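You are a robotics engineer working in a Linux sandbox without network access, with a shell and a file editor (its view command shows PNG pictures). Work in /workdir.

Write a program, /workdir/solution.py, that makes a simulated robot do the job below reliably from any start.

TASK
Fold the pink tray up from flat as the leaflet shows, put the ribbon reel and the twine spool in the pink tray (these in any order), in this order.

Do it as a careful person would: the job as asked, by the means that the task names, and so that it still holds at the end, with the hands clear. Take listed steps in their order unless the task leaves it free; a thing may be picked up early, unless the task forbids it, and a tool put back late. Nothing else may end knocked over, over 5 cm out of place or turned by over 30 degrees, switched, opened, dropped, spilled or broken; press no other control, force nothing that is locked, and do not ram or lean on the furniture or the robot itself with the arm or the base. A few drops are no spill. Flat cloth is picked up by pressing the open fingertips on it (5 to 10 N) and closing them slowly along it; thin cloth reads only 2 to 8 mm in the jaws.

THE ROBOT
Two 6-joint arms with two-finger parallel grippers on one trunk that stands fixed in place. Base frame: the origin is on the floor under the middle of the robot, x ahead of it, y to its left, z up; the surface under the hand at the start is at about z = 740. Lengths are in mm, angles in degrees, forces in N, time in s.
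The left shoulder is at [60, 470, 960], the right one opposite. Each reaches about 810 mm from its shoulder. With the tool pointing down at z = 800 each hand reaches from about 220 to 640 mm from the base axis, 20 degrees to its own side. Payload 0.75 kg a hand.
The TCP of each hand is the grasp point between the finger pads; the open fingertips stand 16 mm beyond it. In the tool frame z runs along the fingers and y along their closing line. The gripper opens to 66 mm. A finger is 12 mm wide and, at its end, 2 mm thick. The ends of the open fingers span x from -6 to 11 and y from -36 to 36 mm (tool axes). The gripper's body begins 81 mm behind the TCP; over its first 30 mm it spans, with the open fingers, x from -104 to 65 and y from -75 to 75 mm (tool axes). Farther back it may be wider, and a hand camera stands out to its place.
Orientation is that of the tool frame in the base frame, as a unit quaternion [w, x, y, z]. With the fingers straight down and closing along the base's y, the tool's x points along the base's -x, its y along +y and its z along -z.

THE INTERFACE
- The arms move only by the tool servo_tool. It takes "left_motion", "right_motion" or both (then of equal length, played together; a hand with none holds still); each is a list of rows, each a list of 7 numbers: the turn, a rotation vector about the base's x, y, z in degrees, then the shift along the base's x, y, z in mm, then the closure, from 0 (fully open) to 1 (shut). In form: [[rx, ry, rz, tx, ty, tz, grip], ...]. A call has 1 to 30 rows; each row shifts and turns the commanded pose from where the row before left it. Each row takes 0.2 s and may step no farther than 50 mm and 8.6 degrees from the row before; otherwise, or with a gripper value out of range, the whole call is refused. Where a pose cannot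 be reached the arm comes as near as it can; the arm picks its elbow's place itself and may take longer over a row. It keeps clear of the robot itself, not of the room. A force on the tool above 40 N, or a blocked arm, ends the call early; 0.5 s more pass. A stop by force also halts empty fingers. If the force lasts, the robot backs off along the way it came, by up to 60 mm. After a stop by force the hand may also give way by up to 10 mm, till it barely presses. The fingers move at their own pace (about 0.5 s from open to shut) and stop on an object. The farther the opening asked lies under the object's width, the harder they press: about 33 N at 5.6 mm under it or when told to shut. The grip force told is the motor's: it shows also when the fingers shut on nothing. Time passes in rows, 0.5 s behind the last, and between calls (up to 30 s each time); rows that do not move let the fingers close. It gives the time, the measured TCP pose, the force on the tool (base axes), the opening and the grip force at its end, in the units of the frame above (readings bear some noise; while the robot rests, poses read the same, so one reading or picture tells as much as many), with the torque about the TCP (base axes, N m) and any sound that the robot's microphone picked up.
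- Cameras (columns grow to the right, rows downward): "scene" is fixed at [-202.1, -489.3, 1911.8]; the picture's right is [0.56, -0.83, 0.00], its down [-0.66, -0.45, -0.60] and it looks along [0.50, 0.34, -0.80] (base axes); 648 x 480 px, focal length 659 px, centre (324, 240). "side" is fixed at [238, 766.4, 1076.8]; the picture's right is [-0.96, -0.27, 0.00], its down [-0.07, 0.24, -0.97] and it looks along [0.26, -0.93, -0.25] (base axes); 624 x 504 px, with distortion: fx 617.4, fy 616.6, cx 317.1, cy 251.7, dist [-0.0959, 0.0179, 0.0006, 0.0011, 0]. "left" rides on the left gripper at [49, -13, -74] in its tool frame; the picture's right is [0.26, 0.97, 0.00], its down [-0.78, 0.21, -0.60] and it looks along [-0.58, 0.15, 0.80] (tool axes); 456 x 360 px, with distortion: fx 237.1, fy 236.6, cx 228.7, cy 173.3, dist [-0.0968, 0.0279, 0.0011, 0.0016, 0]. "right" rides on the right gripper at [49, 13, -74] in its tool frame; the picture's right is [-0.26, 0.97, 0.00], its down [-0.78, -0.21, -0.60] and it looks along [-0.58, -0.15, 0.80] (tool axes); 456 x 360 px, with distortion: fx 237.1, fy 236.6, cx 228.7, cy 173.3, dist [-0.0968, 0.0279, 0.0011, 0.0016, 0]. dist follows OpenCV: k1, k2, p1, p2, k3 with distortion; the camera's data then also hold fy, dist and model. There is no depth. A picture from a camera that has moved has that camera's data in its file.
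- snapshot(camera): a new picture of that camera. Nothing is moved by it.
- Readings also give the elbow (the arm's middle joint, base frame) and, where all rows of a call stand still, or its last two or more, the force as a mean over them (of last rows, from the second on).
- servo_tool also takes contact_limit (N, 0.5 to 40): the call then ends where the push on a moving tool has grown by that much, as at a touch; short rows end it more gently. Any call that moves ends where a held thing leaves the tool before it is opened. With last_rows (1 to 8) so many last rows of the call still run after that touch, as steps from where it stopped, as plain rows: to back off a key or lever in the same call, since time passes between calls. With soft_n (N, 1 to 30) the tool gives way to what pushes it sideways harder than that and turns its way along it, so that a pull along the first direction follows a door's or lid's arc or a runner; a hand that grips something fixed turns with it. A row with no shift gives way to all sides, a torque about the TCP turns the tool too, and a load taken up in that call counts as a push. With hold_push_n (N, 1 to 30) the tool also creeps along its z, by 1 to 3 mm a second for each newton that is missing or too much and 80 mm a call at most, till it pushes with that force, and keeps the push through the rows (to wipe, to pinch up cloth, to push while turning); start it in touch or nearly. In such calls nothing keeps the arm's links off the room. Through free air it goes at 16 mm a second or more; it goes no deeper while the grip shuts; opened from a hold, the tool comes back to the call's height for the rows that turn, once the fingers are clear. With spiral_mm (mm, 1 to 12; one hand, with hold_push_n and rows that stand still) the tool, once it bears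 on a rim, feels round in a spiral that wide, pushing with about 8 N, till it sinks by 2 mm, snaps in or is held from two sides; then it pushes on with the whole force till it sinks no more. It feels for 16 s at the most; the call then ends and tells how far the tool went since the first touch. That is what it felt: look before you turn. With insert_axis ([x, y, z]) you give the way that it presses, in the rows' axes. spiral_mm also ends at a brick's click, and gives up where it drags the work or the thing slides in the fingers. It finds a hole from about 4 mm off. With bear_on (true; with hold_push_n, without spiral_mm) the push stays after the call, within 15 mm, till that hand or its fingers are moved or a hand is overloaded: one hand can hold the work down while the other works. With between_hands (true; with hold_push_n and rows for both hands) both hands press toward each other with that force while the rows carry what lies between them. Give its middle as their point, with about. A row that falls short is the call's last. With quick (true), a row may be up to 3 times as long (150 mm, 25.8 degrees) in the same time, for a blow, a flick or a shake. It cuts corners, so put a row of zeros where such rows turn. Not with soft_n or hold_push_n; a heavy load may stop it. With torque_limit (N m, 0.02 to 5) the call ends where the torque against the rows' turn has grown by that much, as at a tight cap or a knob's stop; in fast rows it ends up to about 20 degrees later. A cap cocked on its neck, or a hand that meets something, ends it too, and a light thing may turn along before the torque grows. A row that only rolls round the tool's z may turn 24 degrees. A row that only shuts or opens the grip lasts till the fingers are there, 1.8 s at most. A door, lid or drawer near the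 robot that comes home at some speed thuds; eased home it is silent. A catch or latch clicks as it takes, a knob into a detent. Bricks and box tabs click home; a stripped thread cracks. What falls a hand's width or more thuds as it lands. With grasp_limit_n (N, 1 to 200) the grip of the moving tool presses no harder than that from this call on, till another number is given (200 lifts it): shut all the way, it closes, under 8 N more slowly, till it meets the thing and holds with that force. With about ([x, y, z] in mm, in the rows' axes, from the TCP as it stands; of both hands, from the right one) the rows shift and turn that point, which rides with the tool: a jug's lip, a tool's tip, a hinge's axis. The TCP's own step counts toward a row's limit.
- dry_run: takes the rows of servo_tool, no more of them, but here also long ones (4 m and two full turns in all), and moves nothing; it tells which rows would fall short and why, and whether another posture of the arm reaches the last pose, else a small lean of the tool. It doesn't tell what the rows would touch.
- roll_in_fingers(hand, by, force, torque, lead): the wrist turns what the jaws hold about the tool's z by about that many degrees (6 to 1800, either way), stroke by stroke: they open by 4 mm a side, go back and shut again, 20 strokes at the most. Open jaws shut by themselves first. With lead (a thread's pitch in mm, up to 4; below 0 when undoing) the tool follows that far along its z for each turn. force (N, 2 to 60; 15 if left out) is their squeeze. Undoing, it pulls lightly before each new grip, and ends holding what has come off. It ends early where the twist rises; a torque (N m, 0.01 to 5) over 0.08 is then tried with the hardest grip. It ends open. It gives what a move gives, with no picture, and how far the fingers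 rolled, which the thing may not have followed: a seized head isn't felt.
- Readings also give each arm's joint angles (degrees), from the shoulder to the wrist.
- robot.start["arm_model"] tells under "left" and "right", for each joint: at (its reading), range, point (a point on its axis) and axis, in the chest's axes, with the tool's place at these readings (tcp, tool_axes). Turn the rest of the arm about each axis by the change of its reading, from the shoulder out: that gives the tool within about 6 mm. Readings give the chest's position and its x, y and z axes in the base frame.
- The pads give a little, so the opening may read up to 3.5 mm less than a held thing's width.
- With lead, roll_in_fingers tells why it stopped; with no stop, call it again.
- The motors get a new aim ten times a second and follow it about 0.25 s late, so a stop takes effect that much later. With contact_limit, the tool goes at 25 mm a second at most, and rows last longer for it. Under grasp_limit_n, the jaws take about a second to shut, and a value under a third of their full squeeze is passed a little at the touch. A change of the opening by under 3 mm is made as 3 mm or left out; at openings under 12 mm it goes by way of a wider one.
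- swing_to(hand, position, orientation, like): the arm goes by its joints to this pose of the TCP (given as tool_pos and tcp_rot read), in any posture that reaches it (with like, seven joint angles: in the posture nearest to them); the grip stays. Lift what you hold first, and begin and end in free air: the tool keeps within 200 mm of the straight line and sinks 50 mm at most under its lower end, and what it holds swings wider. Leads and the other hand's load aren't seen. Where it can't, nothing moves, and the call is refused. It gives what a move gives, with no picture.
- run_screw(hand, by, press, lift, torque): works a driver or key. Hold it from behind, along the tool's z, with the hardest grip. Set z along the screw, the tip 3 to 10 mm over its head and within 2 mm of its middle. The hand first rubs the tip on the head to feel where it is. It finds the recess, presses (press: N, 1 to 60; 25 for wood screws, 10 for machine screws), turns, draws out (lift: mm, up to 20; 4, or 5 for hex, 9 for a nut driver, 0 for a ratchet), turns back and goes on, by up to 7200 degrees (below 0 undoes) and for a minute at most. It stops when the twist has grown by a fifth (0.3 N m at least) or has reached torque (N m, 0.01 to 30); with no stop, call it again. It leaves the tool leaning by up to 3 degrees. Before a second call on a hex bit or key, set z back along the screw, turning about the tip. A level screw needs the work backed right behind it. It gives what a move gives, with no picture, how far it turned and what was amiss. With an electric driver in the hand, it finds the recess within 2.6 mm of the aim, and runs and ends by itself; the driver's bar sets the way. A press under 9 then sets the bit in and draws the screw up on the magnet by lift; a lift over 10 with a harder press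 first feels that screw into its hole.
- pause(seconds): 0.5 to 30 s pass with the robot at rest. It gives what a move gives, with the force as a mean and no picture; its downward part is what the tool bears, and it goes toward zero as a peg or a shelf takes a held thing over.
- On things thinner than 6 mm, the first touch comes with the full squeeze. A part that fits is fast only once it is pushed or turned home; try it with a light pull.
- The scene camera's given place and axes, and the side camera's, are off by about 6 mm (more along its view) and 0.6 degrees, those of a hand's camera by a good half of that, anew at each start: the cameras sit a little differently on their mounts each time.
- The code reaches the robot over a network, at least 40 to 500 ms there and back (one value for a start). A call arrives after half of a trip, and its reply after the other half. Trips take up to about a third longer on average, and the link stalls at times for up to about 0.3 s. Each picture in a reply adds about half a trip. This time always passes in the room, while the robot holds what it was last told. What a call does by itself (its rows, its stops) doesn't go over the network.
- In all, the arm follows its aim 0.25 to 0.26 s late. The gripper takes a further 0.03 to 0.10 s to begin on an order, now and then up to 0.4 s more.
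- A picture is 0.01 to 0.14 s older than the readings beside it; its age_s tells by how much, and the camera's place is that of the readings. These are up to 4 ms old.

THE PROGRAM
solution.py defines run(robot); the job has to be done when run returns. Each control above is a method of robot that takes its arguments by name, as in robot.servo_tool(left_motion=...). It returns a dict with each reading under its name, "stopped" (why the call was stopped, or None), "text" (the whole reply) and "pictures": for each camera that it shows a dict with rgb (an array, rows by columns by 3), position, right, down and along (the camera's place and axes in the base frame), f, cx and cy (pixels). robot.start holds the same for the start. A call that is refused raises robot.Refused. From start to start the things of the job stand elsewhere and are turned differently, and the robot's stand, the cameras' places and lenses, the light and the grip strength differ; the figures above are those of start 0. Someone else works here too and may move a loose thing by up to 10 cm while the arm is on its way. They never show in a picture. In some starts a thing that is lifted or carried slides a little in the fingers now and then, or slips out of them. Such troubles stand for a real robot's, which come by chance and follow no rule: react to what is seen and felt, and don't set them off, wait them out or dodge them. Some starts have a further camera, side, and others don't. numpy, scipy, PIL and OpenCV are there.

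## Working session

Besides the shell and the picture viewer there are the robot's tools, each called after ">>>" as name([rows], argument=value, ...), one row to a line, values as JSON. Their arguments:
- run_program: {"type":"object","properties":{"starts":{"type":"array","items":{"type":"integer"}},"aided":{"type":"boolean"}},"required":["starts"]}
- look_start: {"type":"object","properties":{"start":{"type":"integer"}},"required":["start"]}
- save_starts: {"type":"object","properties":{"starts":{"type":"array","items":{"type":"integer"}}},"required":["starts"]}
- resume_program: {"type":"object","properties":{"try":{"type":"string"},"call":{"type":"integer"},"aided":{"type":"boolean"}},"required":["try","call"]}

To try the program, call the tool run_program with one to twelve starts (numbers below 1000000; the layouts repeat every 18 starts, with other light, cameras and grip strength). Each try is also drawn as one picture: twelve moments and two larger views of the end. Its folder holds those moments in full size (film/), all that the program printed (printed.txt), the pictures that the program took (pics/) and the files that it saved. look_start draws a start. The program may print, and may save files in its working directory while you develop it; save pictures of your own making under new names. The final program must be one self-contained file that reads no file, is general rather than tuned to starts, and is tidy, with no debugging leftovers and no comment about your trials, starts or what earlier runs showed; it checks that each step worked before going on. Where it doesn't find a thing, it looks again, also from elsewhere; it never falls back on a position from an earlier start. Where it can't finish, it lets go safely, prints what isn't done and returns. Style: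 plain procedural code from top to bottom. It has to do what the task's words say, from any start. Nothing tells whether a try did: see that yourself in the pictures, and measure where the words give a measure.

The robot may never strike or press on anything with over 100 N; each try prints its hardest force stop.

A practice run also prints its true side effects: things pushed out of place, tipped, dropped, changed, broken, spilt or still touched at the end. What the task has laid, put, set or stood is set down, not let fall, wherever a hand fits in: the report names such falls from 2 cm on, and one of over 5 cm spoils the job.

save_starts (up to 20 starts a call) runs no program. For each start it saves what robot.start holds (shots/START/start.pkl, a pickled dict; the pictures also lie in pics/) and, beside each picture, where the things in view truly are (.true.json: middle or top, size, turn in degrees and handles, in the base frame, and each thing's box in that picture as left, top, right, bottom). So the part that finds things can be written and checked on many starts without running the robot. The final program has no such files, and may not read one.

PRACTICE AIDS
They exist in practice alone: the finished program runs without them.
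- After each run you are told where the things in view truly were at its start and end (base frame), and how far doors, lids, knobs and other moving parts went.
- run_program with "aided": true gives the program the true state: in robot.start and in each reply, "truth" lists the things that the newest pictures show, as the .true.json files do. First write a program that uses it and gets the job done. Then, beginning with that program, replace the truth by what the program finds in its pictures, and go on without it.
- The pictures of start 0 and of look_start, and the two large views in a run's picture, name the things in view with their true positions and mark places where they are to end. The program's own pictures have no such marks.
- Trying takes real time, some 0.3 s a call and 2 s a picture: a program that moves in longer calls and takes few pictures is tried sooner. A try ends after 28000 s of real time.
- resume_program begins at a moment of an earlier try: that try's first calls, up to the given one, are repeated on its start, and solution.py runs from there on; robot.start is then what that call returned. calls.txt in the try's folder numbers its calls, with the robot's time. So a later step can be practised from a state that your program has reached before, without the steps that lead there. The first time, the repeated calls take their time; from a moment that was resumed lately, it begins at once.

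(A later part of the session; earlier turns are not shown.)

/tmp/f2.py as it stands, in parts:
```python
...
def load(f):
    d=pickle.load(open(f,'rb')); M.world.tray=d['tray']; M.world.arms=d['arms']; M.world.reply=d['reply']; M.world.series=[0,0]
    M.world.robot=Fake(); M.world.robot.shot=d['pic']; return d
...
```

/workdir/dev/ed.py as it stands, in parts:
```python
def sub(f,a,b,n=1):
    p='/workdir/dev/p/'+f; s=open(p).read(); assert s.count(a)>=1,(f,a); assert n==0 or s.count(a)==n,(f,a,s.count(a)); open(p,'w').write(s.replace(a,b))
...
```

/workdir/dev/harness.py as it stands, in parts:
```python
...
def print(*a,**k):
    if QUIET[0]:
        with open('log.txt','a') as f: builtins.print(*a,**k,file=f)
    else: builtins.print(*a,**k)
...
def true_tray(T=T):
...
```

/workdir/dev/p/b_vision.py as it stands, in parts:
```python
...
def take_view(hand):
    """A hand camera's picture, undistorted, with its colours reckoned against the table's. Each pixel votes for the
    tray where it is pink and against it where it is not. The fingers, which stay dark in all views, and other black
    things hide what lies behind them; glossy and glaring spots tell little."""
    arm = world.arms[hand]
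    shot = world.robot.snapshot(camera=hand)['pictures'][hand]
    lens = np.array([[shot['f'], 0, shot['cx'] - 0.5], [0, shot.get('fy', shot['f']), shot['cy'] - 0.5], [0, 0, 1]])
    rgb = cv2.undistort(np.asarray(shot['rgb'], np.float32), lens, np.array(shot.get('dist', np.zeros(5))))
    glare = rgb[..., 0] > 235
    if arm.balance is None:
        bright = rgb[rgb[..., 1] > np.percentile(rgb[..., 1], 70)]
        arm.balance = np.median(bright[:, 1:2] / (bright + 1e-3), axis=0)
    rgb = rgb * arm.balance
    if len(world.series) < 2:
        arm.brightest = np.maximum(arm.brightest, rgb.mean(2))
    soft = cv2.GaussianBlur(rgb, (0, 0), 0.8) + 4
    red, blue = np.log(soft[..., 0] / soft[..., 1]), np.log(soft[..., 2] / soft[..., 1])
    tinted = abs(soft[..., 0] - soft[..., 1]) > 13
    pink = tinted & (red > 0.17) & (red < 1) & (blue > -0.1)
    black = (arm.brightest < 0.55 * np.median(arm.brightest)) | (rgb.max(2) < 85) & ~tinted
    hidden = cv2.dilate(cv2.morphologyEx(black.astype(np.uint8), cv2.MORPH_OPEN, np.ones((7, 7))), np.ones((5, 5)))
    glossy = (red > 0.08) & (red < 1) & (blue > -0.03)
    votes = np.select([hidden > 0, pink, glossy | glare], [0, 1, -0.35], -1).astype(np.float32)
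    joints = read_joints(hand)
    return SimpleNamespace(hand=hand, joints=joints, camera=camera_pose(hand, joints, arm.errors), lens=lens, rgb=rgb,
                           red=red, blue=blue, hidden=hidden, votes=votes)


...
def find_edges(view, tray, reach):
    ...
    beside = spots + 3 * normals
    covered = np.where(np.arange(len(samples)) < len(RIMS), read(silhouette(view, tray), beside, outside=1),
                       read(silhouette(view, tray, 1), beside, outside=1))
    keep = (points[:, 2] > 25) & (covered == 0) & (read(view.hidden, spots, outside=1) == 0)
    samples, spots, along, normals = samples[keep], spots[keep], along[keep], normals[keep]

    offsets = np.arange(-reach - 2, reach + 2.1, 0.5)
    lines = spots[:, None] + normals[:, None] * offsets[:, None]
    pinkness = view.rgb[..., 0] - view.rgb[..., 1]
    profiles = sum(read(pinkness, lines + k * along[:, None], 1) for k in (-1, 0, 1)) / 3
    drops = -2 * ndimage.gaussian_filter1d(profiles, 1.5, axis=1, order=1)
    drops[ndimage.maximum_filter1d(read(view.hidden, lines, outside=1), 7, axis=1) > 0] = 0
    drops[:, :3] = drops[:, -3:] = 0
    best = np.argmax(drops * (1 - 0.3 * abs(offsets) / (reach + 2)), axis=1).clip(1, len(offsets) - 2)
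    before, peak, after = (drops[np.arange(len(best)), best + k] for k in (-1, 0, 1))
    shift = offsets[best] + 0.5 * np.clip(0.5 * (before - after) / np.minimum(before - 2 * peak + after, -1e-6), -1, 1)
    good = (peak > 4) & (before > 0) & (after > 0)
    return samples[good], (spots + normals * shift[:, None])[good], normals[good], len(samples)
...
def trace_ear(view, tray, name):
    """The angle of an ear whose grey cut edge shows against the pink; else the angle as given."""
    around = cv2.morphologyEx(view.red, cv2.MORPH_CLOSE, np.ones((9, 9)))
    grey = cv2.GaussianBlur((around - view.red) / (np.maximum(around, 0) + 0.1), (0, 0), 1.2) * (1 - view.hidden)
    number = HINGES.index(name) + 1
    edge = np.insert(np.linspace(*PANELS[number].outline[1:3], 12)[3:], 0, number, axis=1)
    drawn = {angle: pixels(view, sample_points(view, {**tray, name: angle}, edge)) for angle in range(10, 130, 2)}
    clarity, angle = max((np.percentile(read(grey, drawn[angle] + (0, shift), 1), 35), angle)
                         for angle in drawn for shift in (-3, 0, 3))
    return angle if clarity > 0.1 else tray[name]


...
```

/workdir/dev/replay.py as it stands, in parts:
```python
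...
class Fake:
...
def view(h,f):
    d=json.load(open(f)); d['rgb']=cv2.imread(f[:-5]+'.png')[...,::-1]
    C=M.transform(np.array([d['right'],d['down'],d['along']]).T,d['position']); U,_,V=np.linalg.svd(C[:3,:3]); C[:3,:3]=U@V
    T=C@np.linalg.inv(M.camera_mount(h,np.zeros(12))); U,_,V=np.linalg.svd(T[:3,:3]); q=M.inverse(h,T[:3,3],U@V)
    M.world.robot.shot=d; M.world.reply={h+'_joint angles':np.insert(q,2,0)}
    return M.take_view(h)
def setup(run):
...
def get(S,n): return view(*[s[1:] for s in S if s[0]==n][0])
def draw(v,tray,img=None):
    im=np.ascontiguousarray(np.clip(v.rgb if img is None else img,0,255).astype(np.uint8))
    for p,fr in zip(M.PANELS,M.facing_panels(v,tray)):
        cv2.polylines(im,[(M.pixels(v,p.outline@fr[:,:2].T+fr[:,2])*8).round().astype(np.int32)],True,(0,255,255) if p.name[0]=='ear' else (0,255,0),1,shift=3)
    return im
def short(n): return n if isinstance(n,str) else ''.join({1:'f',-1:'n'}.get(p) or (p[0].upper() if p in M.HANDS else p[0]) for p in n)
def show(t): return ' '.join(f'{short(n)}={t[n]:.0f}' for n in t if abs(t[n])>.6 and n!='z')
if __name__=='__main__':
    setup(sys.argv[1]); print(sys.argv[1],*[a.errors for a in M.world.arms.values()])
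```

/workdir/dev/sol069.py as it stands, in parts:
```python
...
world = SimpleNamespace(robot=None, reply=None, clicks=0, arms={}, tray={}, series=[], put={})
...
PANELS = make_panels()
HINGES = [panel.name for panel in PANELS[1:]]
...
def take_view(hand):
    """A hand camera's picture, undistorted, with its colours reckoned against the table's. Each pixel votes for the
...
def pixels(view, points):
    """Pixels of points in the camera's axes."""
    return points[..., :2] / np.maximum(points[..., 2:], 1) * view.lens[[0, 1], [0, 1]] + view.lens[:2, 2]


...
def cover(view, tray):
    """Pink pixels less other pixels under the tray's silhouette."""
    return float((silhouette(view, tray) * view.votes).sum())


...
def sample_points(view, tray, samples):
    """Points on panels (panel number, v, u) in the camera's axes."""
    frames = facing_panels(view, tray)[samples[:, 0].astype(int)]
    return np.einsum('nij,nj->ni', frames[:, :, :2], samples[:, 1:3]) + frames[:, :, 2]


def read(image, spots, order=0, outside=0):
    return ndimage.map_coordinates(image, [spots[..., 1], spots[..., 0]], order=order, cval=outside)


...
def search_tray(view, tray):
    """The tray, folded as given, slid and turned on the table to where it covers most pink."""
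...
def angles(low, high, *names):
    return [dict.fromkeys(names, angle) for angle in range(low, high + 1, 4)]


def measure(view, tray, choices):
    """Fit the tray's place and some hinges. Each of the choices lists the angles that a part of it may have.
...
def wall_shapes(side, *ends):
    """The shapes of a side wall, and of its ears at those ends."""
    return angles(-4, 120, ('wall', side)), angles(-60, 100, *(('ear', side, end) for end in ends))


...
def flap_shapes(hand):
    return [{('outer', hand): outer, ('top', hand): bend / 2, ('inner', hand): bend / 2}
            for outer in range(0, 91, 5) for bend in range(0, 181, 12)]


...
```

```bash
cd /workdir; cp dev/main.py dev/sol069.py; cat dev/sheet.py; for s in 222 231; do grep snapshot runs/069_start$s/calls.txt | awk '{printf "%s:%d ", $1,$2}' | cut -d' ' -f 27-; ls runs/069_start$s/pics/*.png | sed 's/.*\///; s/.png//' | sed -n '30,90p' | tr '\n' ' '; echo; done
```

```text
import sys,glob,cv2,numpy as np
run=sys.argv[1]; ims=[]; cols=int(sys.argv[2]); sc=float(sys.argv[3])
for n in sys.argv[4:]:
    f=glob.glob(f'/workdir/runs/{run}/pics/{int(n):03d}_*.png')[0]; im=cv2.imread(f); im=cv2.resize(im,None,fx=sc,fy=sc,interpolation=cv2.INTER_AREA)
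    cv2.putText(im,f.split('/')[-1][:-4],(4,14),0,.5,(0,255,0),1); ims.append(im)
while len(ims)%cols: ims.append(ims[0]*0)
cv2.imwrite('/tmp/a.png',np.vstack([np.hstack(ims[i:i+cols]) for i in range(0,len(ims),cols)]))
77:130 79:133 82:138 89:153 100:179 109:233 113:244 122:263 129:278 140:305 149:359 153:369 162:389 169:403 182:443 186:453 194:471 207:511 220:552 224:563 228:572 235:587 249:614 251:617 262:644 303:717 313:738 316:745 322:757 324:761 335:788 371:852 381:874 383:879 385:883 388:887 392:893 394:895 400:904 409:927 412:932 414:936 416:940 419:944 423:950 425:953 427:955 432:963 441:985 444:990 446:994 
096_right 098_right 101_right 104_right 113_right 126_right 138_right 143_right 153_right 161_right 174_right 185_right 189_right 199_right 207_right 222_right 226_right 235_left 249_left 263_left 268_left 272_right 280_left 294_left 296_left 308_left 351_left 362_right 365_right 371_right 373_right 385_right 423_right 433_left 435_left 437_left 440_left 444_left 447_left 453_right 462_left 465_right 467_right 469_right 473_right 477_right 479_right 481_right 486_left 495_right 498_left 501_left 
77:134 79:136 82:142 89:156 100:184 111:211 120:265 124:276 133:295 140:310 151:337 160:391 164:402 173:422 183:442 190:457 203:497 216:540 220:550 228:568 241:609 254:651 258:662 262:671 269:686 283:715 285:718 296:745 304:767 335:827 345:849 348:855 354:869 356:872 367:899 399:960 406:979 409:985 415:998 423:1013 431:1029 439:1045 478:1108 485:1126 488:1132 497:1155 504:1168 506:1172 545:1235 552:1253 555:1259 564:1282 571:1296 573:1299 612:1363 
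096_right 098_right 101_right 104_right 113_right 126_right 139_right 151_right 156_right 166_right 174_right 186_right 197_right 201_right 211_right 222_right 230_right 244_right 258_right 263_right 271_left 286_left 300_left 304_left 308_right 316_left 331_left 333_left 344_left 353_left 385_left 396_right 399_right 405_right 407_right 419_right 452_right 460_right 463_right 469_right 477_right 486_right 494_right 534_right 541_right 544_right 554_right 561_right 563_right 603_right 610_right 613_right 623_right 630_right 632_right 672_right 
```

```bash
cd /workdir; python3 dev/sheet.py 069_start222 3 1 138 143 161 185 189 199 207 222 226
```

```text
(no output)
```

View /tmp/a.png

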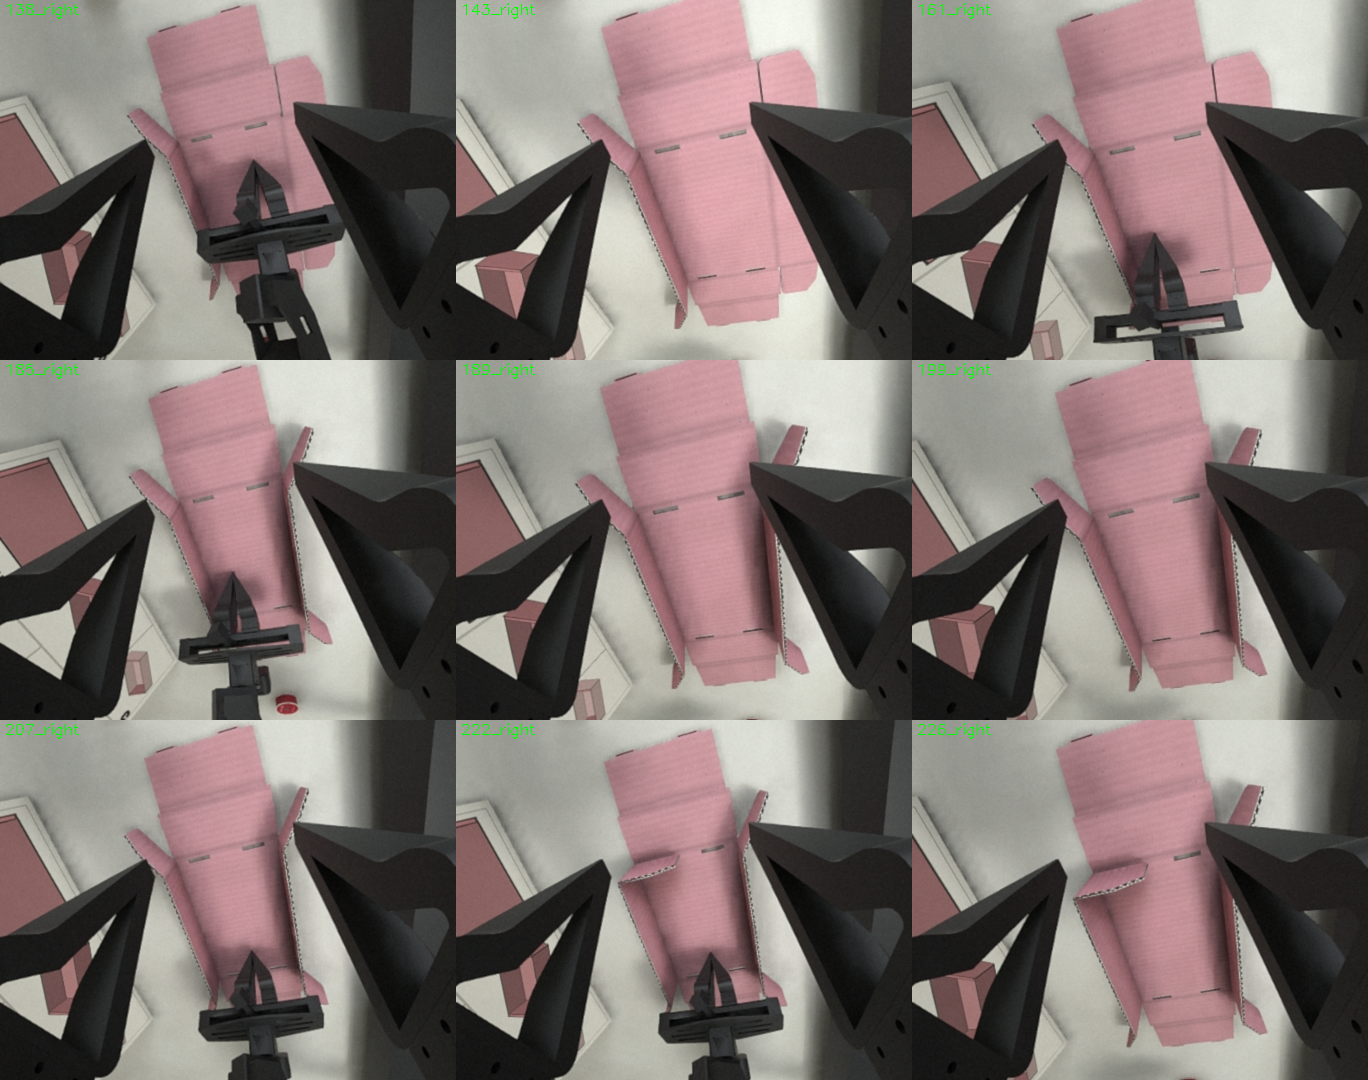

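```bash
cd /workdir; (OMP_NUM_THREADS=1 python3 dev/record.py 069_start222 2>&1 | tail -3) & (OMP_NUM_THREADS=1 python3 dev/record.py 069_start231 2>&1 | tail -3); wait; cat > /tmp/g1.py <<'E'
import sys; sys.path.insert(0,'/workdir/dev')
from replay import *
run=sys.argv[1]; lo,hi=map(int,sys.argv[2:4])
for l in pickle.load(open(f'dev/cache/{run}_looks.pkl','rb')):
    if lo<=l['n']<=hi:
        names=['x','y','yaw']+[n for c in l['choices'] for n in c[0]]
        print(l['n'],l['by'],l['tries'],' '.join(f'{short(n)}={l["got"][n]:.0f}' for n in names))
E
python3 /tmp/g1.py 069_start222 180 300; python3 /tmp/g1.py 069_start231 390 700
```

```text
The tray is folded, and the ribbon reel and the twine spool are in it.
069_start222 used 77 of 77
069_start231 out of step at 62
185 fold_wall 1 x=388 y=-20 yaw=-0 wn=93 enL=-32 enR=-33
189 bring_tray 1 x=389 y=-20 yaw=-0
199 bring_tray 1 x=352 y=-8 yaw=0
207 fold_ears 1 x=351 y=-8 yaw=0 wf=92 efR=-32 wn=96 enR=78
222 fold_ears 1 x=352 y=-8 yaw=0 wf=84 efR=92 wn=93 enR=74
226 bring_tray 1 x=351 y=-8 yaw=0
235 fold_ears 1 x=351 y=-8 yaw=-0 wf=83 efL=-30 wn=93 enL=-33
249 fold_ears 1 x=351 y=-8 yaw=-0 wf=80 efL=94 wn=93 enL=-33
263 fold_ears 1 x=352 y=-7 yaw=0 wf=81 efL=94 wn=85 enL=84
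268 end_stands 1 x=350 y=-9 yaw=-0 oL=1 tL=-2 iL=-0
272 bring_tray 1 x=351 y=-8 yaw=0
280 stand_walls 1 x=352 y=-7 yaw=0 wf=81 wn=85
294 stand_walls 1 x=352 y=-7 yaw=0 wf=92 wn=89
296 raise_flap 1 x=350 y=-7 yaw=-0 oL=-1 tL=-1 iL=0
396 end_stands 1 x=349 y=-8 yaw=-1 oR=1 tR=-2 iR=-0
399 bring_tray 1 x=350 y=-9 yaw=-1
405 stand_walls 1 x=349 y=-10 yaw=-1 wf=91 wn=90
407 raise_flap 1 x=349 y=-8 yaw=-1 oR=0 tR=-1 iR=0
419 raise_flap 1 x=349 y=-8 yaw=-1 oR=8 tR=-2 iR=5
452 end_stands 1 x=352 y=-11 yaw=-2 oR=96 tR=89 iR=90
460 put_thing 1 x=352 y=-11 yaw=-2
```

```bash
cd /workdir; cat > /tmp/g2.py <<'E'
import sys; sys.path.insert(0,'/workdir/dev')
from replay import *
run='069_start222'; S=setup(run); L={l['n']:l for l in pickle.load(open(f'dev/cache/{run}_looks.pkl','rb'))}; ims=[]
te=M.trace_ear
def te2(v,t,n):
    a=te(v,t,n); print('  ',short(n),'fit %.0f trace %.0f'%(t[n],a), 'covers',[int(M.cover(v,{**t,n:k})) for k in (-44,-32,-20,0,40,78,90)]); return a
M.trace_ear=te2
for n in (207,222):
    l=L[n]; M.world.arms[l['hand']].errors=l['errors']; M.world.tray=l['prior']; v=get(S,n); print(n,show(l['prior'])); tr,q=M.measure(v,l['prior'],l['choices']); print(show(tr),q)
    around = cv2.morphologyEx(v.red, cv2.MORPH_CLOSE, np.ones((9, 9)))
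    grey = cv2.GaussianBlur((around - v.red) / (np.maximum(around, 0) + 0.1), (0, 0), 1.2) * (1 - v.hidden)
    ims+=[np.hstack([cv2.resize(i[20:230,100:380],None,fx=2.4,fy=2.4) for i in (draw(v,tr),np.dstack([np.clip(grey*800,0,255).astype(np.uint8)]*3))])]
cv2.imwrite('/tmp/a.png',np.vstack(ims)[...,::-1])
E
python3 /tmp/g2.py
```

```text
207 x=352 y=-8 wf=92 wn=93 efL=-30 enL=-32 efR=-30 enR=-33
   efR fit -32 trace -32 covers [29379, 29875, 29426, 28826, 28939, 28945, 28945]
   enR fit -36 trace 78 covers [29468, 29788, 29265, 29434, 29447, 29442, 29442]
x=351 y=-8 wf=92 wn=96 efL=-30 enL=-32 efR=-32 enR=78 1.0604167382997183
222 x=351 y=-8 wf=92 wn=96 efL=-30 enL=-32 efR=82 enR=78
   efR fit 79 trace 92 covers [28258, 28106, 28039, 28273, 29196, 29246, 29246]
   enR fit -33 trace 74 covers [28708, 29249, 28654, 28773, 28784, 28789, 28776]
x=352 y=-8 wf=84 wn=93 efL=-30 enL=-32 efR=92 enR=74 1.0553480089533562
```

View /tmp/a.png

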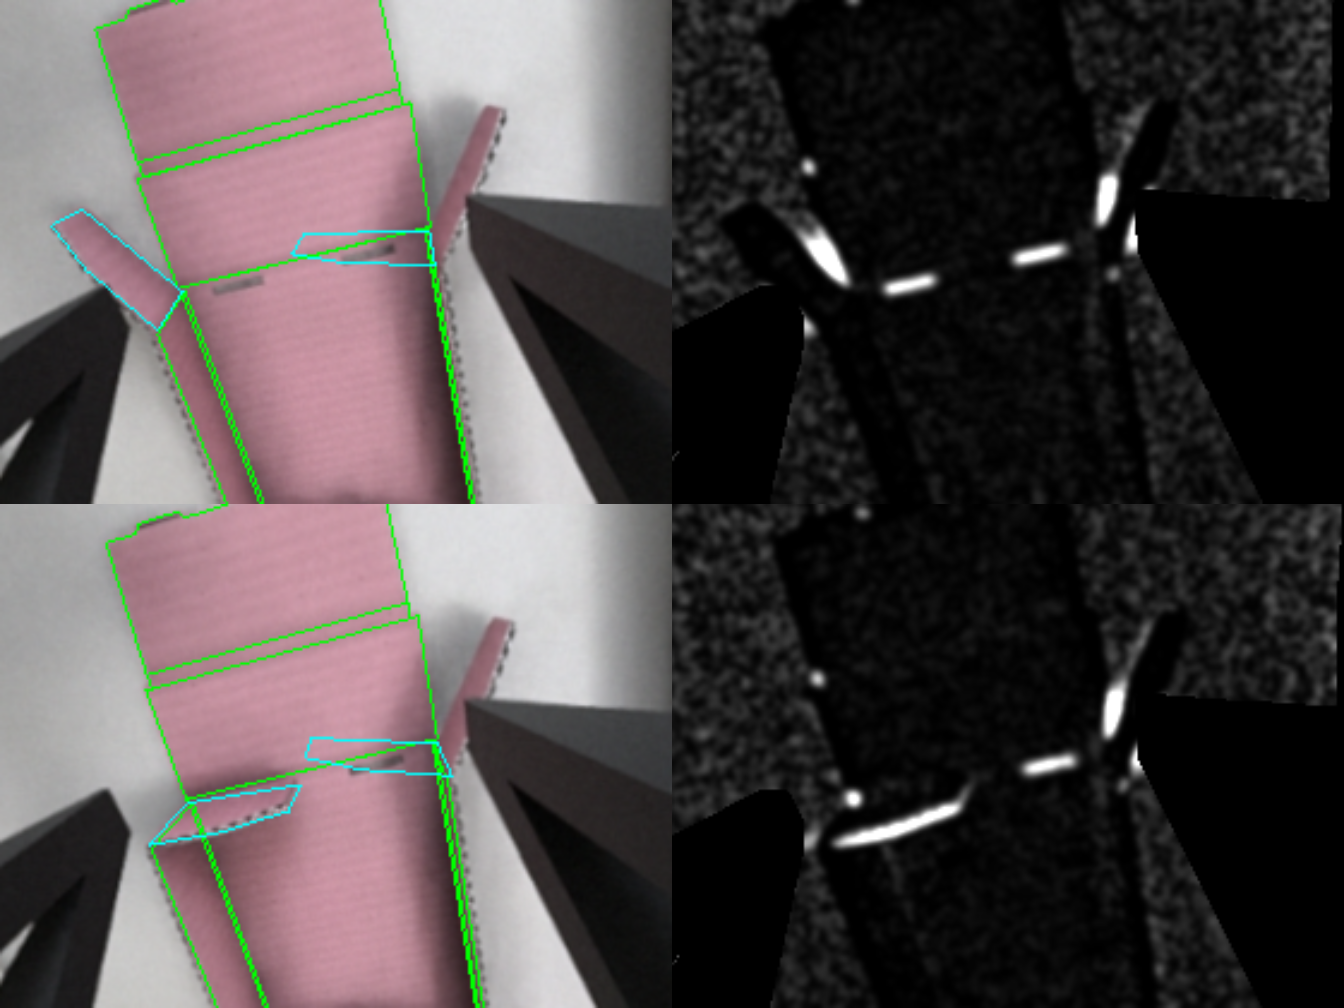

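```bash
cd /workdir; python3 dev/sheet.py 069_start231 3 1 385 452 460 486 534 603; (for s in 220 221 223 224 225; do OMP_NUM_THREADS=1 python3 dev/record.py 069_start$s 2>&1 | tail -1; done) & (for s in 226 227 228 229 230; do OMP_NUM_THREADS=1 python3 dev/record.py 069_start$s 2>&1 | tail -1; done); wait
```

```text
069_start220 out of step at 54
069_start226 used 77 of 77
069_start221 used 79 of 79
069_start227 used 79 of 79
069_start223 used 77 of 77
069_start228 used 77 of 77
069_start224 used 83 of 83
069_start229 used 76 of 76
069_start230 out of step at 53
069_start225 used 77 of 77
```

View /tmp/a.png

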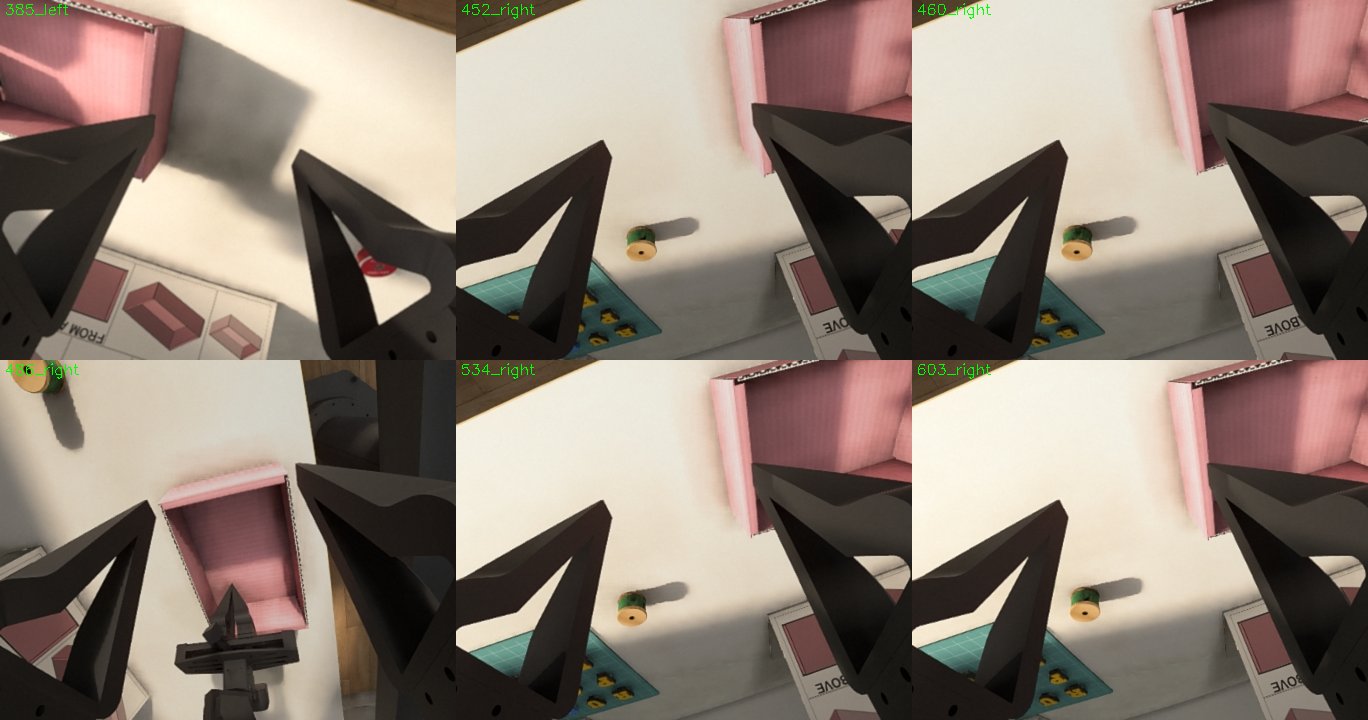

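```bash
cd /workdir; grep -h -A1 "heard.*click" runs/0[56]*_start*/log.txt runs/0[456]*_start*/printed.txt | grep -v "heard\|^--" | python3 -c "
import sys,re,collections
c=collections.Counter()
for l in sys.stdin:
    m=re.match(r' (latch_end|press_end).*\|(\w)',l)
    if m: c[m[1],re.search(' o'+m[2].upper()+r'=(\d+)',l)[1]]+=1
print(c)"; grep -h "heard" runs/0[56]*_start*/log.txt | sort | uniq -c; cat > /tmp/g3.py <<'E'
import sys; sys.path.insert(0,'/workdir/dev')
from replay import *
run='069_start231'; S=setup(run); L={l['n']:l for l in pickle.load(open(f'dev/cache/{run}_looks.pkl','rb'))}; ims=[]
l=L[452]; h='right'
for n in (452,460,469,486,534,603):
    M.world.arms[h].errors=l['errors']; M.world.tray=dict(l['prior']); v=get(S,n); tr,q=M.measure(v,M.world.tray,l['choices']); print(n,' '.join(f'{short(k)}={tr[k]:.0f}' for k in ('x','y','yaw',*l['choices'][0][0])),round(q,2))
    if q<.99: tr,q=max((tr,q),M.measure(v,M.search_tray(v,M.world.tray),l['choices']),key=lambda f:f[1]); print('   ',' '.join(f'{short(k)}={tr[k]:.0f}' for k in ('x','y','yaw',*l['choices'][0][0])),round(q,2))
    if n in(452,486,534): ims+=[np.vstack([draw(v,tr),np.dstack([((v.votes+1)*127).astype(np.uint8)]*3)])]
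cv2.imwrite('/tmp/a.png',np.hstack(ims)[...,::-1])
E
python3 /tmp/g3.py
```

```text
Counter({('latch_end', '90'): 44, ('press_end', '90'): 5})
     20   heard click, click
      2   heard thud
452 x=352 y=-11 yaw=-2 oR=96 tR=89 iR=90 0.99
460 x=353 y=6 yaw=-1 oR=75 tR=82 iR=83 1.04
469 x=347 y=9 yaw=-1 oR=74 tR=89 iR=90 1.03
486 x=343 y=10 yaw=-2 oR=75 tR=54 iR=89 1.04
534 x=348 y=-3 yaw=-3 oR=96 tR=90 iR=90 0.99
603 x=359 y=-4 yaw=-3 oR=93 tR=89 iR=90 1.01
```

View /tmp/a.png

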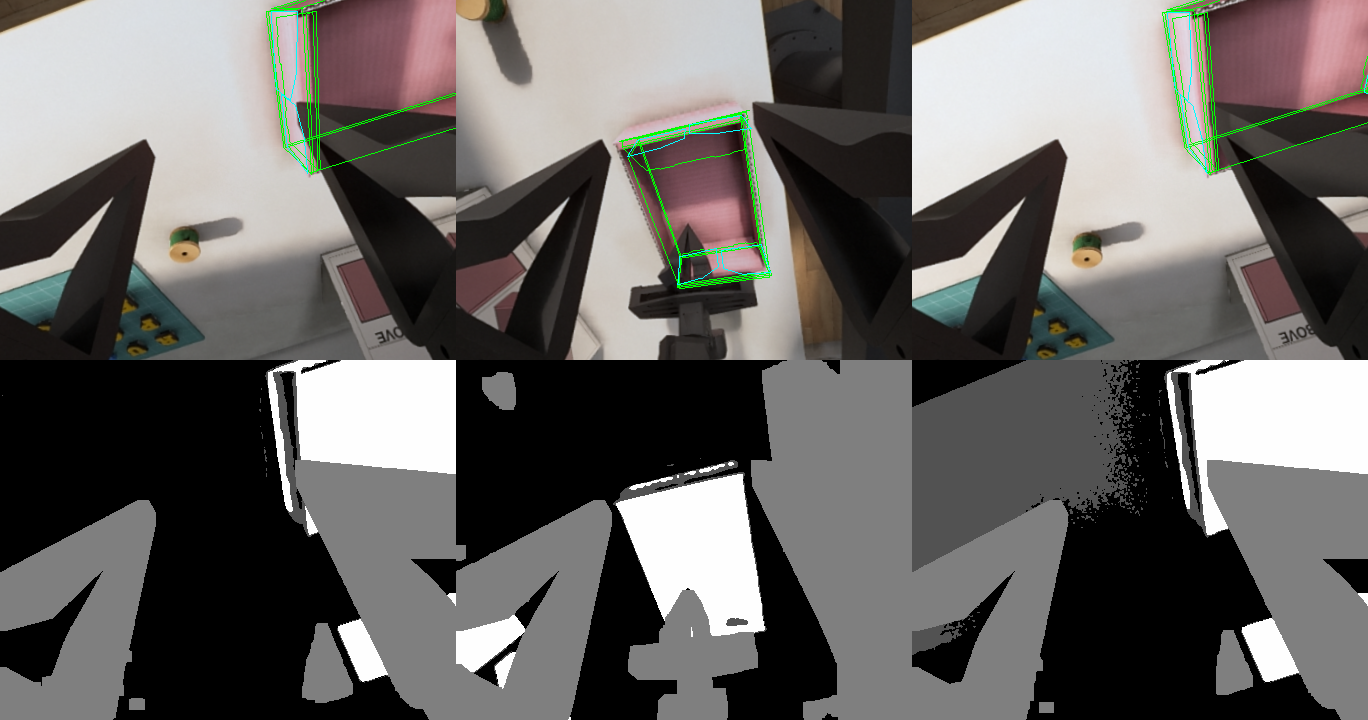

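```bash
cd /workdir; cat > /tmp/g4.py <<'E'
import sys; sys.path.insert(0,'/workdir/dev')
from replay import *
run='069_start231'; S=setup(run)
print(M.world.arms['right'].balance)
for n,line in ((486,[(y,235) for y in range(96,135,3)]),(534,[(80,x) for x in range(250,312,4)])):
    v=get(S,n); raw=v.rgb/M.world.arms['right'].balance
    for p in line: print(n,p,cv2.GaussianBlur(raw,(0,0),.8)[p].round(),'%.2f %.2f'%(v.red[p],v.blue[p]),v.votes[p])
E
python3 /tmp/g4.py
```

```text
[0.97 1.   1.07]
486 (96, 235) [211. 193. 176.] 0.06 -0.02 -1.0
486 (99, 235) [206. 185. 167.] 0.08 -0.03 -1.0
486 (102, 235) [205. 181. 162.] 0.09 -0.04 -1.0
486 (105, 235) [198. 173. 154.] 0.10 -0.05 -1.0
486 (108, 235) [190. 163. 145.] 0.12 -0.04 -1.0
486 (111, 235) [195. 158. 145.] 0.18 -0.01 1.0
486 (114, 235) [211. 170. 164.] 0.18 0.04 1.0
486 (117, 235) [214. 187. 182.] 0.10 0.04 -0.35
486 (120, 235) [214. 195. 190.] 0.06 0.04 -1.0
486 (123, 235) [215. 184. 180.] 0.12 0.04 -0.35
486 (126, 235) [207. 152. 148.] 0.27 0.04 1.0
486 (129, 235) [210. 150. 147.] 0.30 0.05 1.0
486 (132, 235) [171. 117. 115.] 0.34 0.05 1.0
534 (80, 250) [229. 207. 187.] 0.07 -0.03 -1.0
534 (80, 254) [225. 198. 177.] 0.10 -0.04 -1.0
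534 (80, 258) [215. 186. 166.] 0.11 -0.04 -1.0
534 (80, 262) [202. 168. 150.] 0.15 -0.04 -1.0
534 (80, 266) [230. 177. 170.] 0.23 0.03 1.0
534 (80, 270) [231. 192. 185.] 0.16 0.04 -0.35
534 (80, 274) [232. 206. 200.] 0.09 0.04 -0.35
534 (80, 278) [231. 210. 205.] 0.06 0.04 -1.0
534 (80, 282) [232. 197. 191.] 0.13 0.04 -0.35
534 (80, 286) [220. 156. 152.] 0.31 0.04 1.0
534 (80, 290) [223. 155. 152.] 0.32 0.04 1.0
534 (80, 294) [190. 128. 126.] 0.35 0.05 1.0
534 (80, 298) [111.  69.  71.] 0.42 0.09 1.0
534 (80, 302) [110.  69.  71.] 0.41 0.09 1.0
534 (80, 306) [114.  72.  74.] 0.41 0.09 1.0
534 (80, 310) [114.  72.  74.] 0.40 0.09 1.0
```

```bash
cd /workdir; cat > dev/looks.py <<'E'
"""All recorded looks, rebuilt for offline checks: yields (tag, view, prior, choices, reference)."""
import sys,glob,pickle,re,os
sys.path.insert(0,'/workdir/dev')
import replay as R, harness as H, numpy as np
M=R.M
def runs(): return sorted(os.path.basename(f)[:-10] for f in glob.glob('/workdir/dev/cache/*_looks.pkl'))+sorted(os.path.basename(d) for d in glob.glob('/workdir/runs/067_*'))
def choices_for(names,h):
    if any(n[0]=='o' for n in names): return 'flap',[M.flap_shapes(h)]
    e=[n for n in names if n[0]=='e']; w=[n for n in names if n[0]=='w']
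    if len(w)==1: return 'fold_wall',list(M.wall_shapes(1 if w[0]=='wf' else -1,*M.HANDS))
    if e: return 'fold_ears',[*M.wall_shapes(1,h),*M.wall_shapes(-1,h)]
    if w: return 'stand_walls',[M.angles(60,100,('wall',1)),M.angles(60,100,('wall',-1))]
    return 'pose',[]
def looks(run,kinds=None):
    if run.startswith('067'):
        R.M.world.robot=R.Fake()
        for l in open(f'/workdir/runs/{run}/log.txt'):
            m=re.match(r' look v(\d+) t\d+ q\S+ ([^|]*)',l)
            if not m or int(m[1])>80: continue
            d=pickle.load(open(f'/workdir/runs/{run}/v{int(m[1]):03d}.pkl','rb')); kind,ch=choices_for([x.split('=')[0] for x in m[2].split()][3:],d['cam'])
            if kinds and kind not in kinds: continue
            M.world.tray=d['tray']; M.world.arms=d['arms']; M.world.reply=d['reply']; M.world.series=[0,0]; M.world.robot.shot=d['pic']
            yield (run,int(m[1]),kind),M.take_view(d['cam']),d['tray'],ch,{**d['tray'],**dict.fromkeys(M.HINGES,0),**H.true_tray(d['truth'])}
    else:
        S=R.setup(run)
        for l in pickle.load(open(f'/workdir/dev/cache/{run}_looks.pkl','rb')):
            if not l['ok'] or l['tries']>1: continue
            kind,ch=choices_for([R.short(n) for c in l['choices'] for n in c[0]],l['hand'])
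            if l['by']=='fold_wall': kind,ch='fold_wall',list(M.wall_shapes(list(l['choices'][0][0])[0][1],*M.HANDS))
            if kinds and kind not in kinds: continue
            M.world.arms[l['hand']].errors=l['errors']; M.world.tray=l['prior']
            yield (run,l['n'],kind),R.get(S,l['n']),l['prior'],ch,l['got']
def fit(v,prior,ch):
    tr,q=M.measure(v,prior,ch)
    for g in (prior,tr):
        if q<.99: tr,q=max((tr,q),M.measure(v,M.search_tray(v,g),ch),key=lambda f:f[1])
    return tr,q
E
cat > /tmp/h1.py <<'E'
import sys; sys.path.insert(0,'/workdir/dev')
from looks import *
from multiprocessing import Pool
import cv2
def job(run):
    out=[]; cur={}
    def te(view,tray,name):
        around = cv2.morphologyEx(view.red, cv2.MORPH_CLOSE, np.ones((9, 9)))
        grey = cv2.GaussianBlur((around - view.red) / (np.maximum(around, 0) + 0.1), (0, 0), 1.2) * (1 - view.hidden)
        number = M.HINGES.index(name) + 1
        edge = np.insert(np.linspace(*M.PANELS[number].outline[1:3], 12)[3:], 0, number, axis=1)
        drawn = {angle: M.pixels(view, M.sample_points(view, {**tray, name: angle}, edge)) for angle in range(10, 130, 2)}
        clarity, angle = max((np.percentile(M.read(grey, drawn[angle] + (0, shift), 1), 35), angle) for angle in drawn for shift in (-3, 0, 3))
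        cur[name]=(tray[name],angle,clarity,M.cover(view,tray)-M.cover(view,{**tray,name:angle}))
        return angle if clarity>.1 else tray[name]
    M.trace_ear=te
    for tag,v,prior,ch,ref in looks(run,['fold_ears']):
        cur.clear(); M.measure(v,prior,ch)
        out+=[(tag,R.short(n),prior[n],ref[n],*c) for n,c in cur.items()]
    return out
if __name__=='__main__':
    A=sum(Pool(2).map(job,runs(),1),[]); pickle.dump(A,open('/tmp/ears.pkl','wb'))
E
OMP_NUM_THREADS=1 timeout 575 python3 /tmp/h1.py; python3 - <<'E'
import pickle,numpy as np
np.set_printoptions(precision=2,suppress=True,linewidth=200)
A=pickle.load(open('/tmp/ears.pkl','rb'))
for lab,sel in (('never folded',lambda a:a[2]<30),('folded',lambda a:a[2]>=30)):
    B=[a for a in A if sel(a)]; X=np.array([a[2:] for a in B],float); print(lab,len(B))
    for k,n in enumerate(('prior','ref','fit','trace','clarity','coverdiff')): print('  ',n,np.percentile(X[:,k],[0,1,5,50,95,99,100]))
    for a in B:
        if lab=='folded' and (a[4]<50 or a[6]<.13 or a[5]<72) or lab!='folded' and (a[6]>.07 or a[7]<120 or a[4]>-10): print('   ',a[0][:2],a[1],np.array(a[2:],float))
E
```

```text
never folded 197
   prior [-46.15 -37.81 -33.86 -28.36   0.     0.    14.  ]
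   ref [-46.23 -37.84 -34.65 -29.03 -21.63   1.46  78.  ]
   fit [-37.54 -37.4  -34.57 -29.08 -22.22 -20.11 -20.02]
   trace [ 10.  10.  12.  62. 122. 126. 126.]
   clarity [0.   0.   0.01 0.02 0.07 0.08 0.14]
   coverdiff [ 244.9   550.14  607.55  910.55 1424.38 1676.91 1824.8 ]
    ('069_start221', 204) enR [-28.63 -28.48 -28.48  72.     0.07 658.4 ]
    ('069_start222', 207) enR [-33.01  78.   -35.92  78.     0.14 433.45]
    ('069_start224', 208) enR [-31.62 -31.32 -31.32  72.     0.08 659.55]
    ('069_start224', 223) enR [-31.32 -31.17 -31.17  72.     0.07 697.7 ]
    ('067_start199', 40) enR [-30.34 -30.3  -30.06  72.     0.08 726.4 ]
    ('067_start201', 43) enR [-34.91 -34.9  -35.05  72.     0.07 723.95]
folded 237
   prior [ 40.    80.03  82.    82.    94.    96.   110.  ]
   ref [-30.4    0.28  51.4   90.    94.    96.    98.  ]
   fit [-33.78 -32.08  79.32  80.38  92.62  96.55  96.71]
   trace [ 10.    24.64  86.    92.   106.   108.   120.  ]
   clarity [0.   0.02 0.12 0.37 0.45 0.48 0.52]
   coverdiff [ -16.65  -11.61   -4.62    0.      6.77  898.64 1192.5 ]
    ('066_start199', 260) efL [  82.     80.    -33.78   46.      0.03 1151.1 ]
    ('066_start199', 274) efL [  80.     80.    -33.7    40.      0.04 1192.5 ]
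    ('066_start200', 244) enR [82.   84.   80.   90.    0.02  0.  ]
    ('066_start205', 275) enL [ 82.  92.  80. 120.   0.   0.]
    ('066_start207', 332) efR [82.   51.19 83.79 98.    0.12 -5.5 ]
    ('066_start207', 346) efR [ 82.    51.85  80.03 106.     0.11  -3.5 ]
    ('066_start207', 398) efR [ 82.    51.65  84.12 108.     0.11   0.35]
    ('066_start207', 460) efR [ 82.    53.24  80.05 100.     0.13  -9.65]
    ('066_start207', 514) efR [ 82.    52.42  79.96 108.     0.12  -5.15]
    ('066_start213', 308) enL [82.   92.   80.   88.    0.02  0.  ]
    ('069_start222', 222) enR [ 78.    74.   -33.07  74.     0.11 457.25]
    ('069_start225', 246) enL [106.   -27.12 -27.12  16.     0.04 913.65]
    ('067_start17', 44) enL [ 40.   -29.9  -30.23  12.     0.03 871.95]
    ('067_start200', 43) enL [110.   -30.4  -30.33  10.     0.06 853.05]
```

```bash
cd /workdir; cat > /tmp/ed1.py <<'E'
import sys; sys.path.insert(0,'/workdir/dev')
from ed import *
a,b,c,d,e,f='a_base.py','b_vision.py','c_calib.py','d_fold.py','e_things.py','f_run.py'
sub(b,'''"""The angle of an ear whose grey cut edge shows against the pink; else the angle as given."""''','''"""The angle of an ear whose grey cut edge shows against the pink. Where it doesn't, or where the ear is seen to
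    stick out beyond the tray, the angle as given."""''')
sub(b,"    return angle if clarity > 0.1 else tray[name]\n","    sticks_out = cover(view, tray) - cover(view, {**tray, name: angle}) > 100\n    return angle if clarity > 0.1 and not sticks_out else tray[name]\n")
E
python3 /tmp/ed1.py; dev/mk.sh; cat > /tmp/h2.py <<'E'
import sys; sys.path.insert(0,'/workdir/dev')
from looks import *
from multiprocessing import Pool
import cv2
tv=M.take_view
def take(h):
    v=tv(h); var=sys.argv[1]
    if var=='A':
        raw=v.rgb[...,0]; bright=raw>0.92*np.percentile(raw,99.5)
        washed=bright&(v.red>0.04)&(v.red+v.blue>0.09)&(v.blue>0)&(v.hidden==0)&(v.votes<0)
        v.votes[washed]=0.5
    return v
M.take_view=take
def job(run):
    out=[]
    for tag,v,prior,ch,ref in looks(run):
        tr,q=fit(v,prior,ch); out.append((tag,{n:(tr[n],ref[n]) for n in ['x','y','yaw']+[n for c in ch for n in c[0]]},q))
    return out
if __name__=='__main__':
    A=sum(Pool(2).map(job,runs(),1),[]); pickle.dump(A,open(f'/tmp/reg{sys.argv[1]}.pkl','wb'))
E
sed -i 's#^run=.069_start231.; S=setup(run); L#sys.path.insert(0,"/tmp"); import h2\n&#' /tmp/g3.py; python3 /tmp/g3.py A; cp /tmp/a.png /tmp/b.png; (OMP_NUM_THREADS=1 python3 /tmp/h2.py 0; OMP_NUM_THREADS=1 python3 /tmp/h2.py A) > /tmp/h2.log 2>&1 &
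sleep 1
```

```text
452 x=352 y=-11 yaw=-2 oR=96 tR=89 iR=90 1.06
460 x=350 y=6 yaw=-1 oR=75 tR=56 iR=59 0.98
    x=350 y=6 yaw=-1 oR=75 tR=56 iR=59 0.98
469 x=349 y=11 yaw=-1 oR=75 tR=36 iR=59 0.99
486 x=344 y=8 yaw=-2 oR=75 tR=85 iR=85 0.99
    x=347 y=11 yaw=-2 oR=75 tR=45 iR=48 1.0
534 x=348 y=-3 yaw=-3 oR=96 tR=90 iR=90 1.05
603 x=359 y=-4 yaw=-3 oR=93 tR=89 iR=90 1.05
```

View /tmp/b.png

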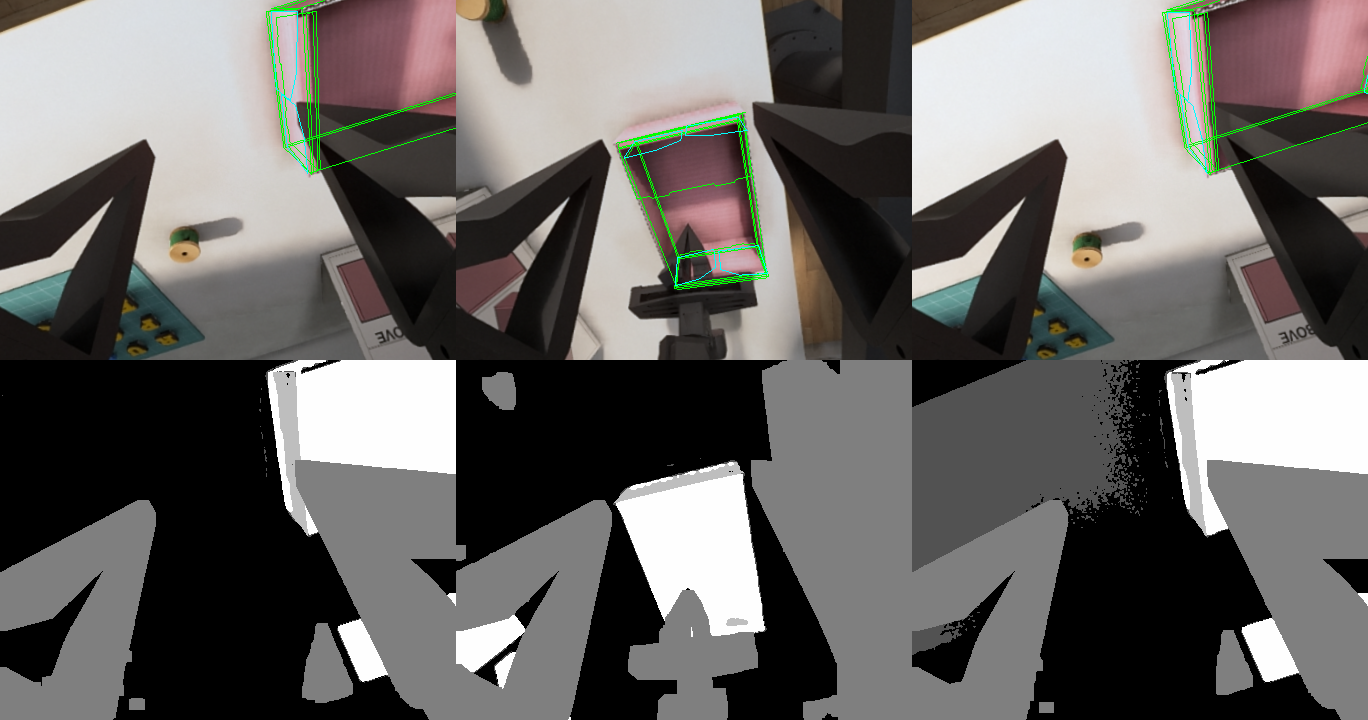

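```bash
cd /workdir; pkill -f h2.py; sleep 1; pkill -f h2.py; cat > /tmp/ed1.py <<'E'
import sys; sys.path.insert(0,'/workdir/dev')
from ed import *
a,b,c,d,e,f='a_base.py','b_vision.py','c_calib.py','d_fold.py','e_things.py','f_run.py'
sub(b,"    pinkness = view.rgb[..., 0] - view.rgb[..., 1]\n    profiles = sum(read(pinkness,","    profiles = sum(read(view.pinkness,")
sub(b,"hidden=hidden, votes=votes)","hidden=hidden, votes=votes, pinkness=rgb[..., 0] - rgb[..., 1])")
E
python3 /tmp/ed1.py; dev/mk.sh; python3 - <<'E'
s=open('/tmp/h2.py').read()
s=s.replace("""&(v.hidden==0)&(v.votes<0)
        v.votes[washed]=0.5""","""&(v.hidden==0)
        v.votes[washed]=np.maximum(v.votes[washed],0.5); v.pinkness=np.maximum(v.pinkness,cv2.GaussianBlur(washed*np.float32(50),(0,0),.7)-1000*(cv2.dilate(washed.astype(np.uint8),np.ones((3,3)))==0)).astype(np.float32)""")
open('/tmp/h2.py','w').write(s)
E
python3 /tmp/g3.py A; (OMP_NUM_THREADS=1 python3 /tmp/h2.py 0; OMP_NUM_THREADS=1 python3 /tmp/h2.py A) > /tmp/h2.log 2>&1; cat /tmp/h2.log
```

```text
452 x=351 y=-10 yaw=-2 oR=92 tR=90 iR=90 1.06
460 x=350 y=-9 yaw=-1 oR=91 tR=89 iR=90 1.07
469 x=350 y=-7 yaw=-1 oR=91 tR=90 iR=90 1.07
486 x=348 y=-6 yaw=-2 oR=90 tR=90 iR=90 1.08
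534 x=349 y=-2 yaw=-4 oR=90 tR=90 iR=90 1.06
603 x=361 y=-4 yaw=-3 oR=94 tR=89 iR=90 1.04
Still running in the background as job /tmp/bash_jobs.1000/6e686a1b0c83 (pid 4856).
```

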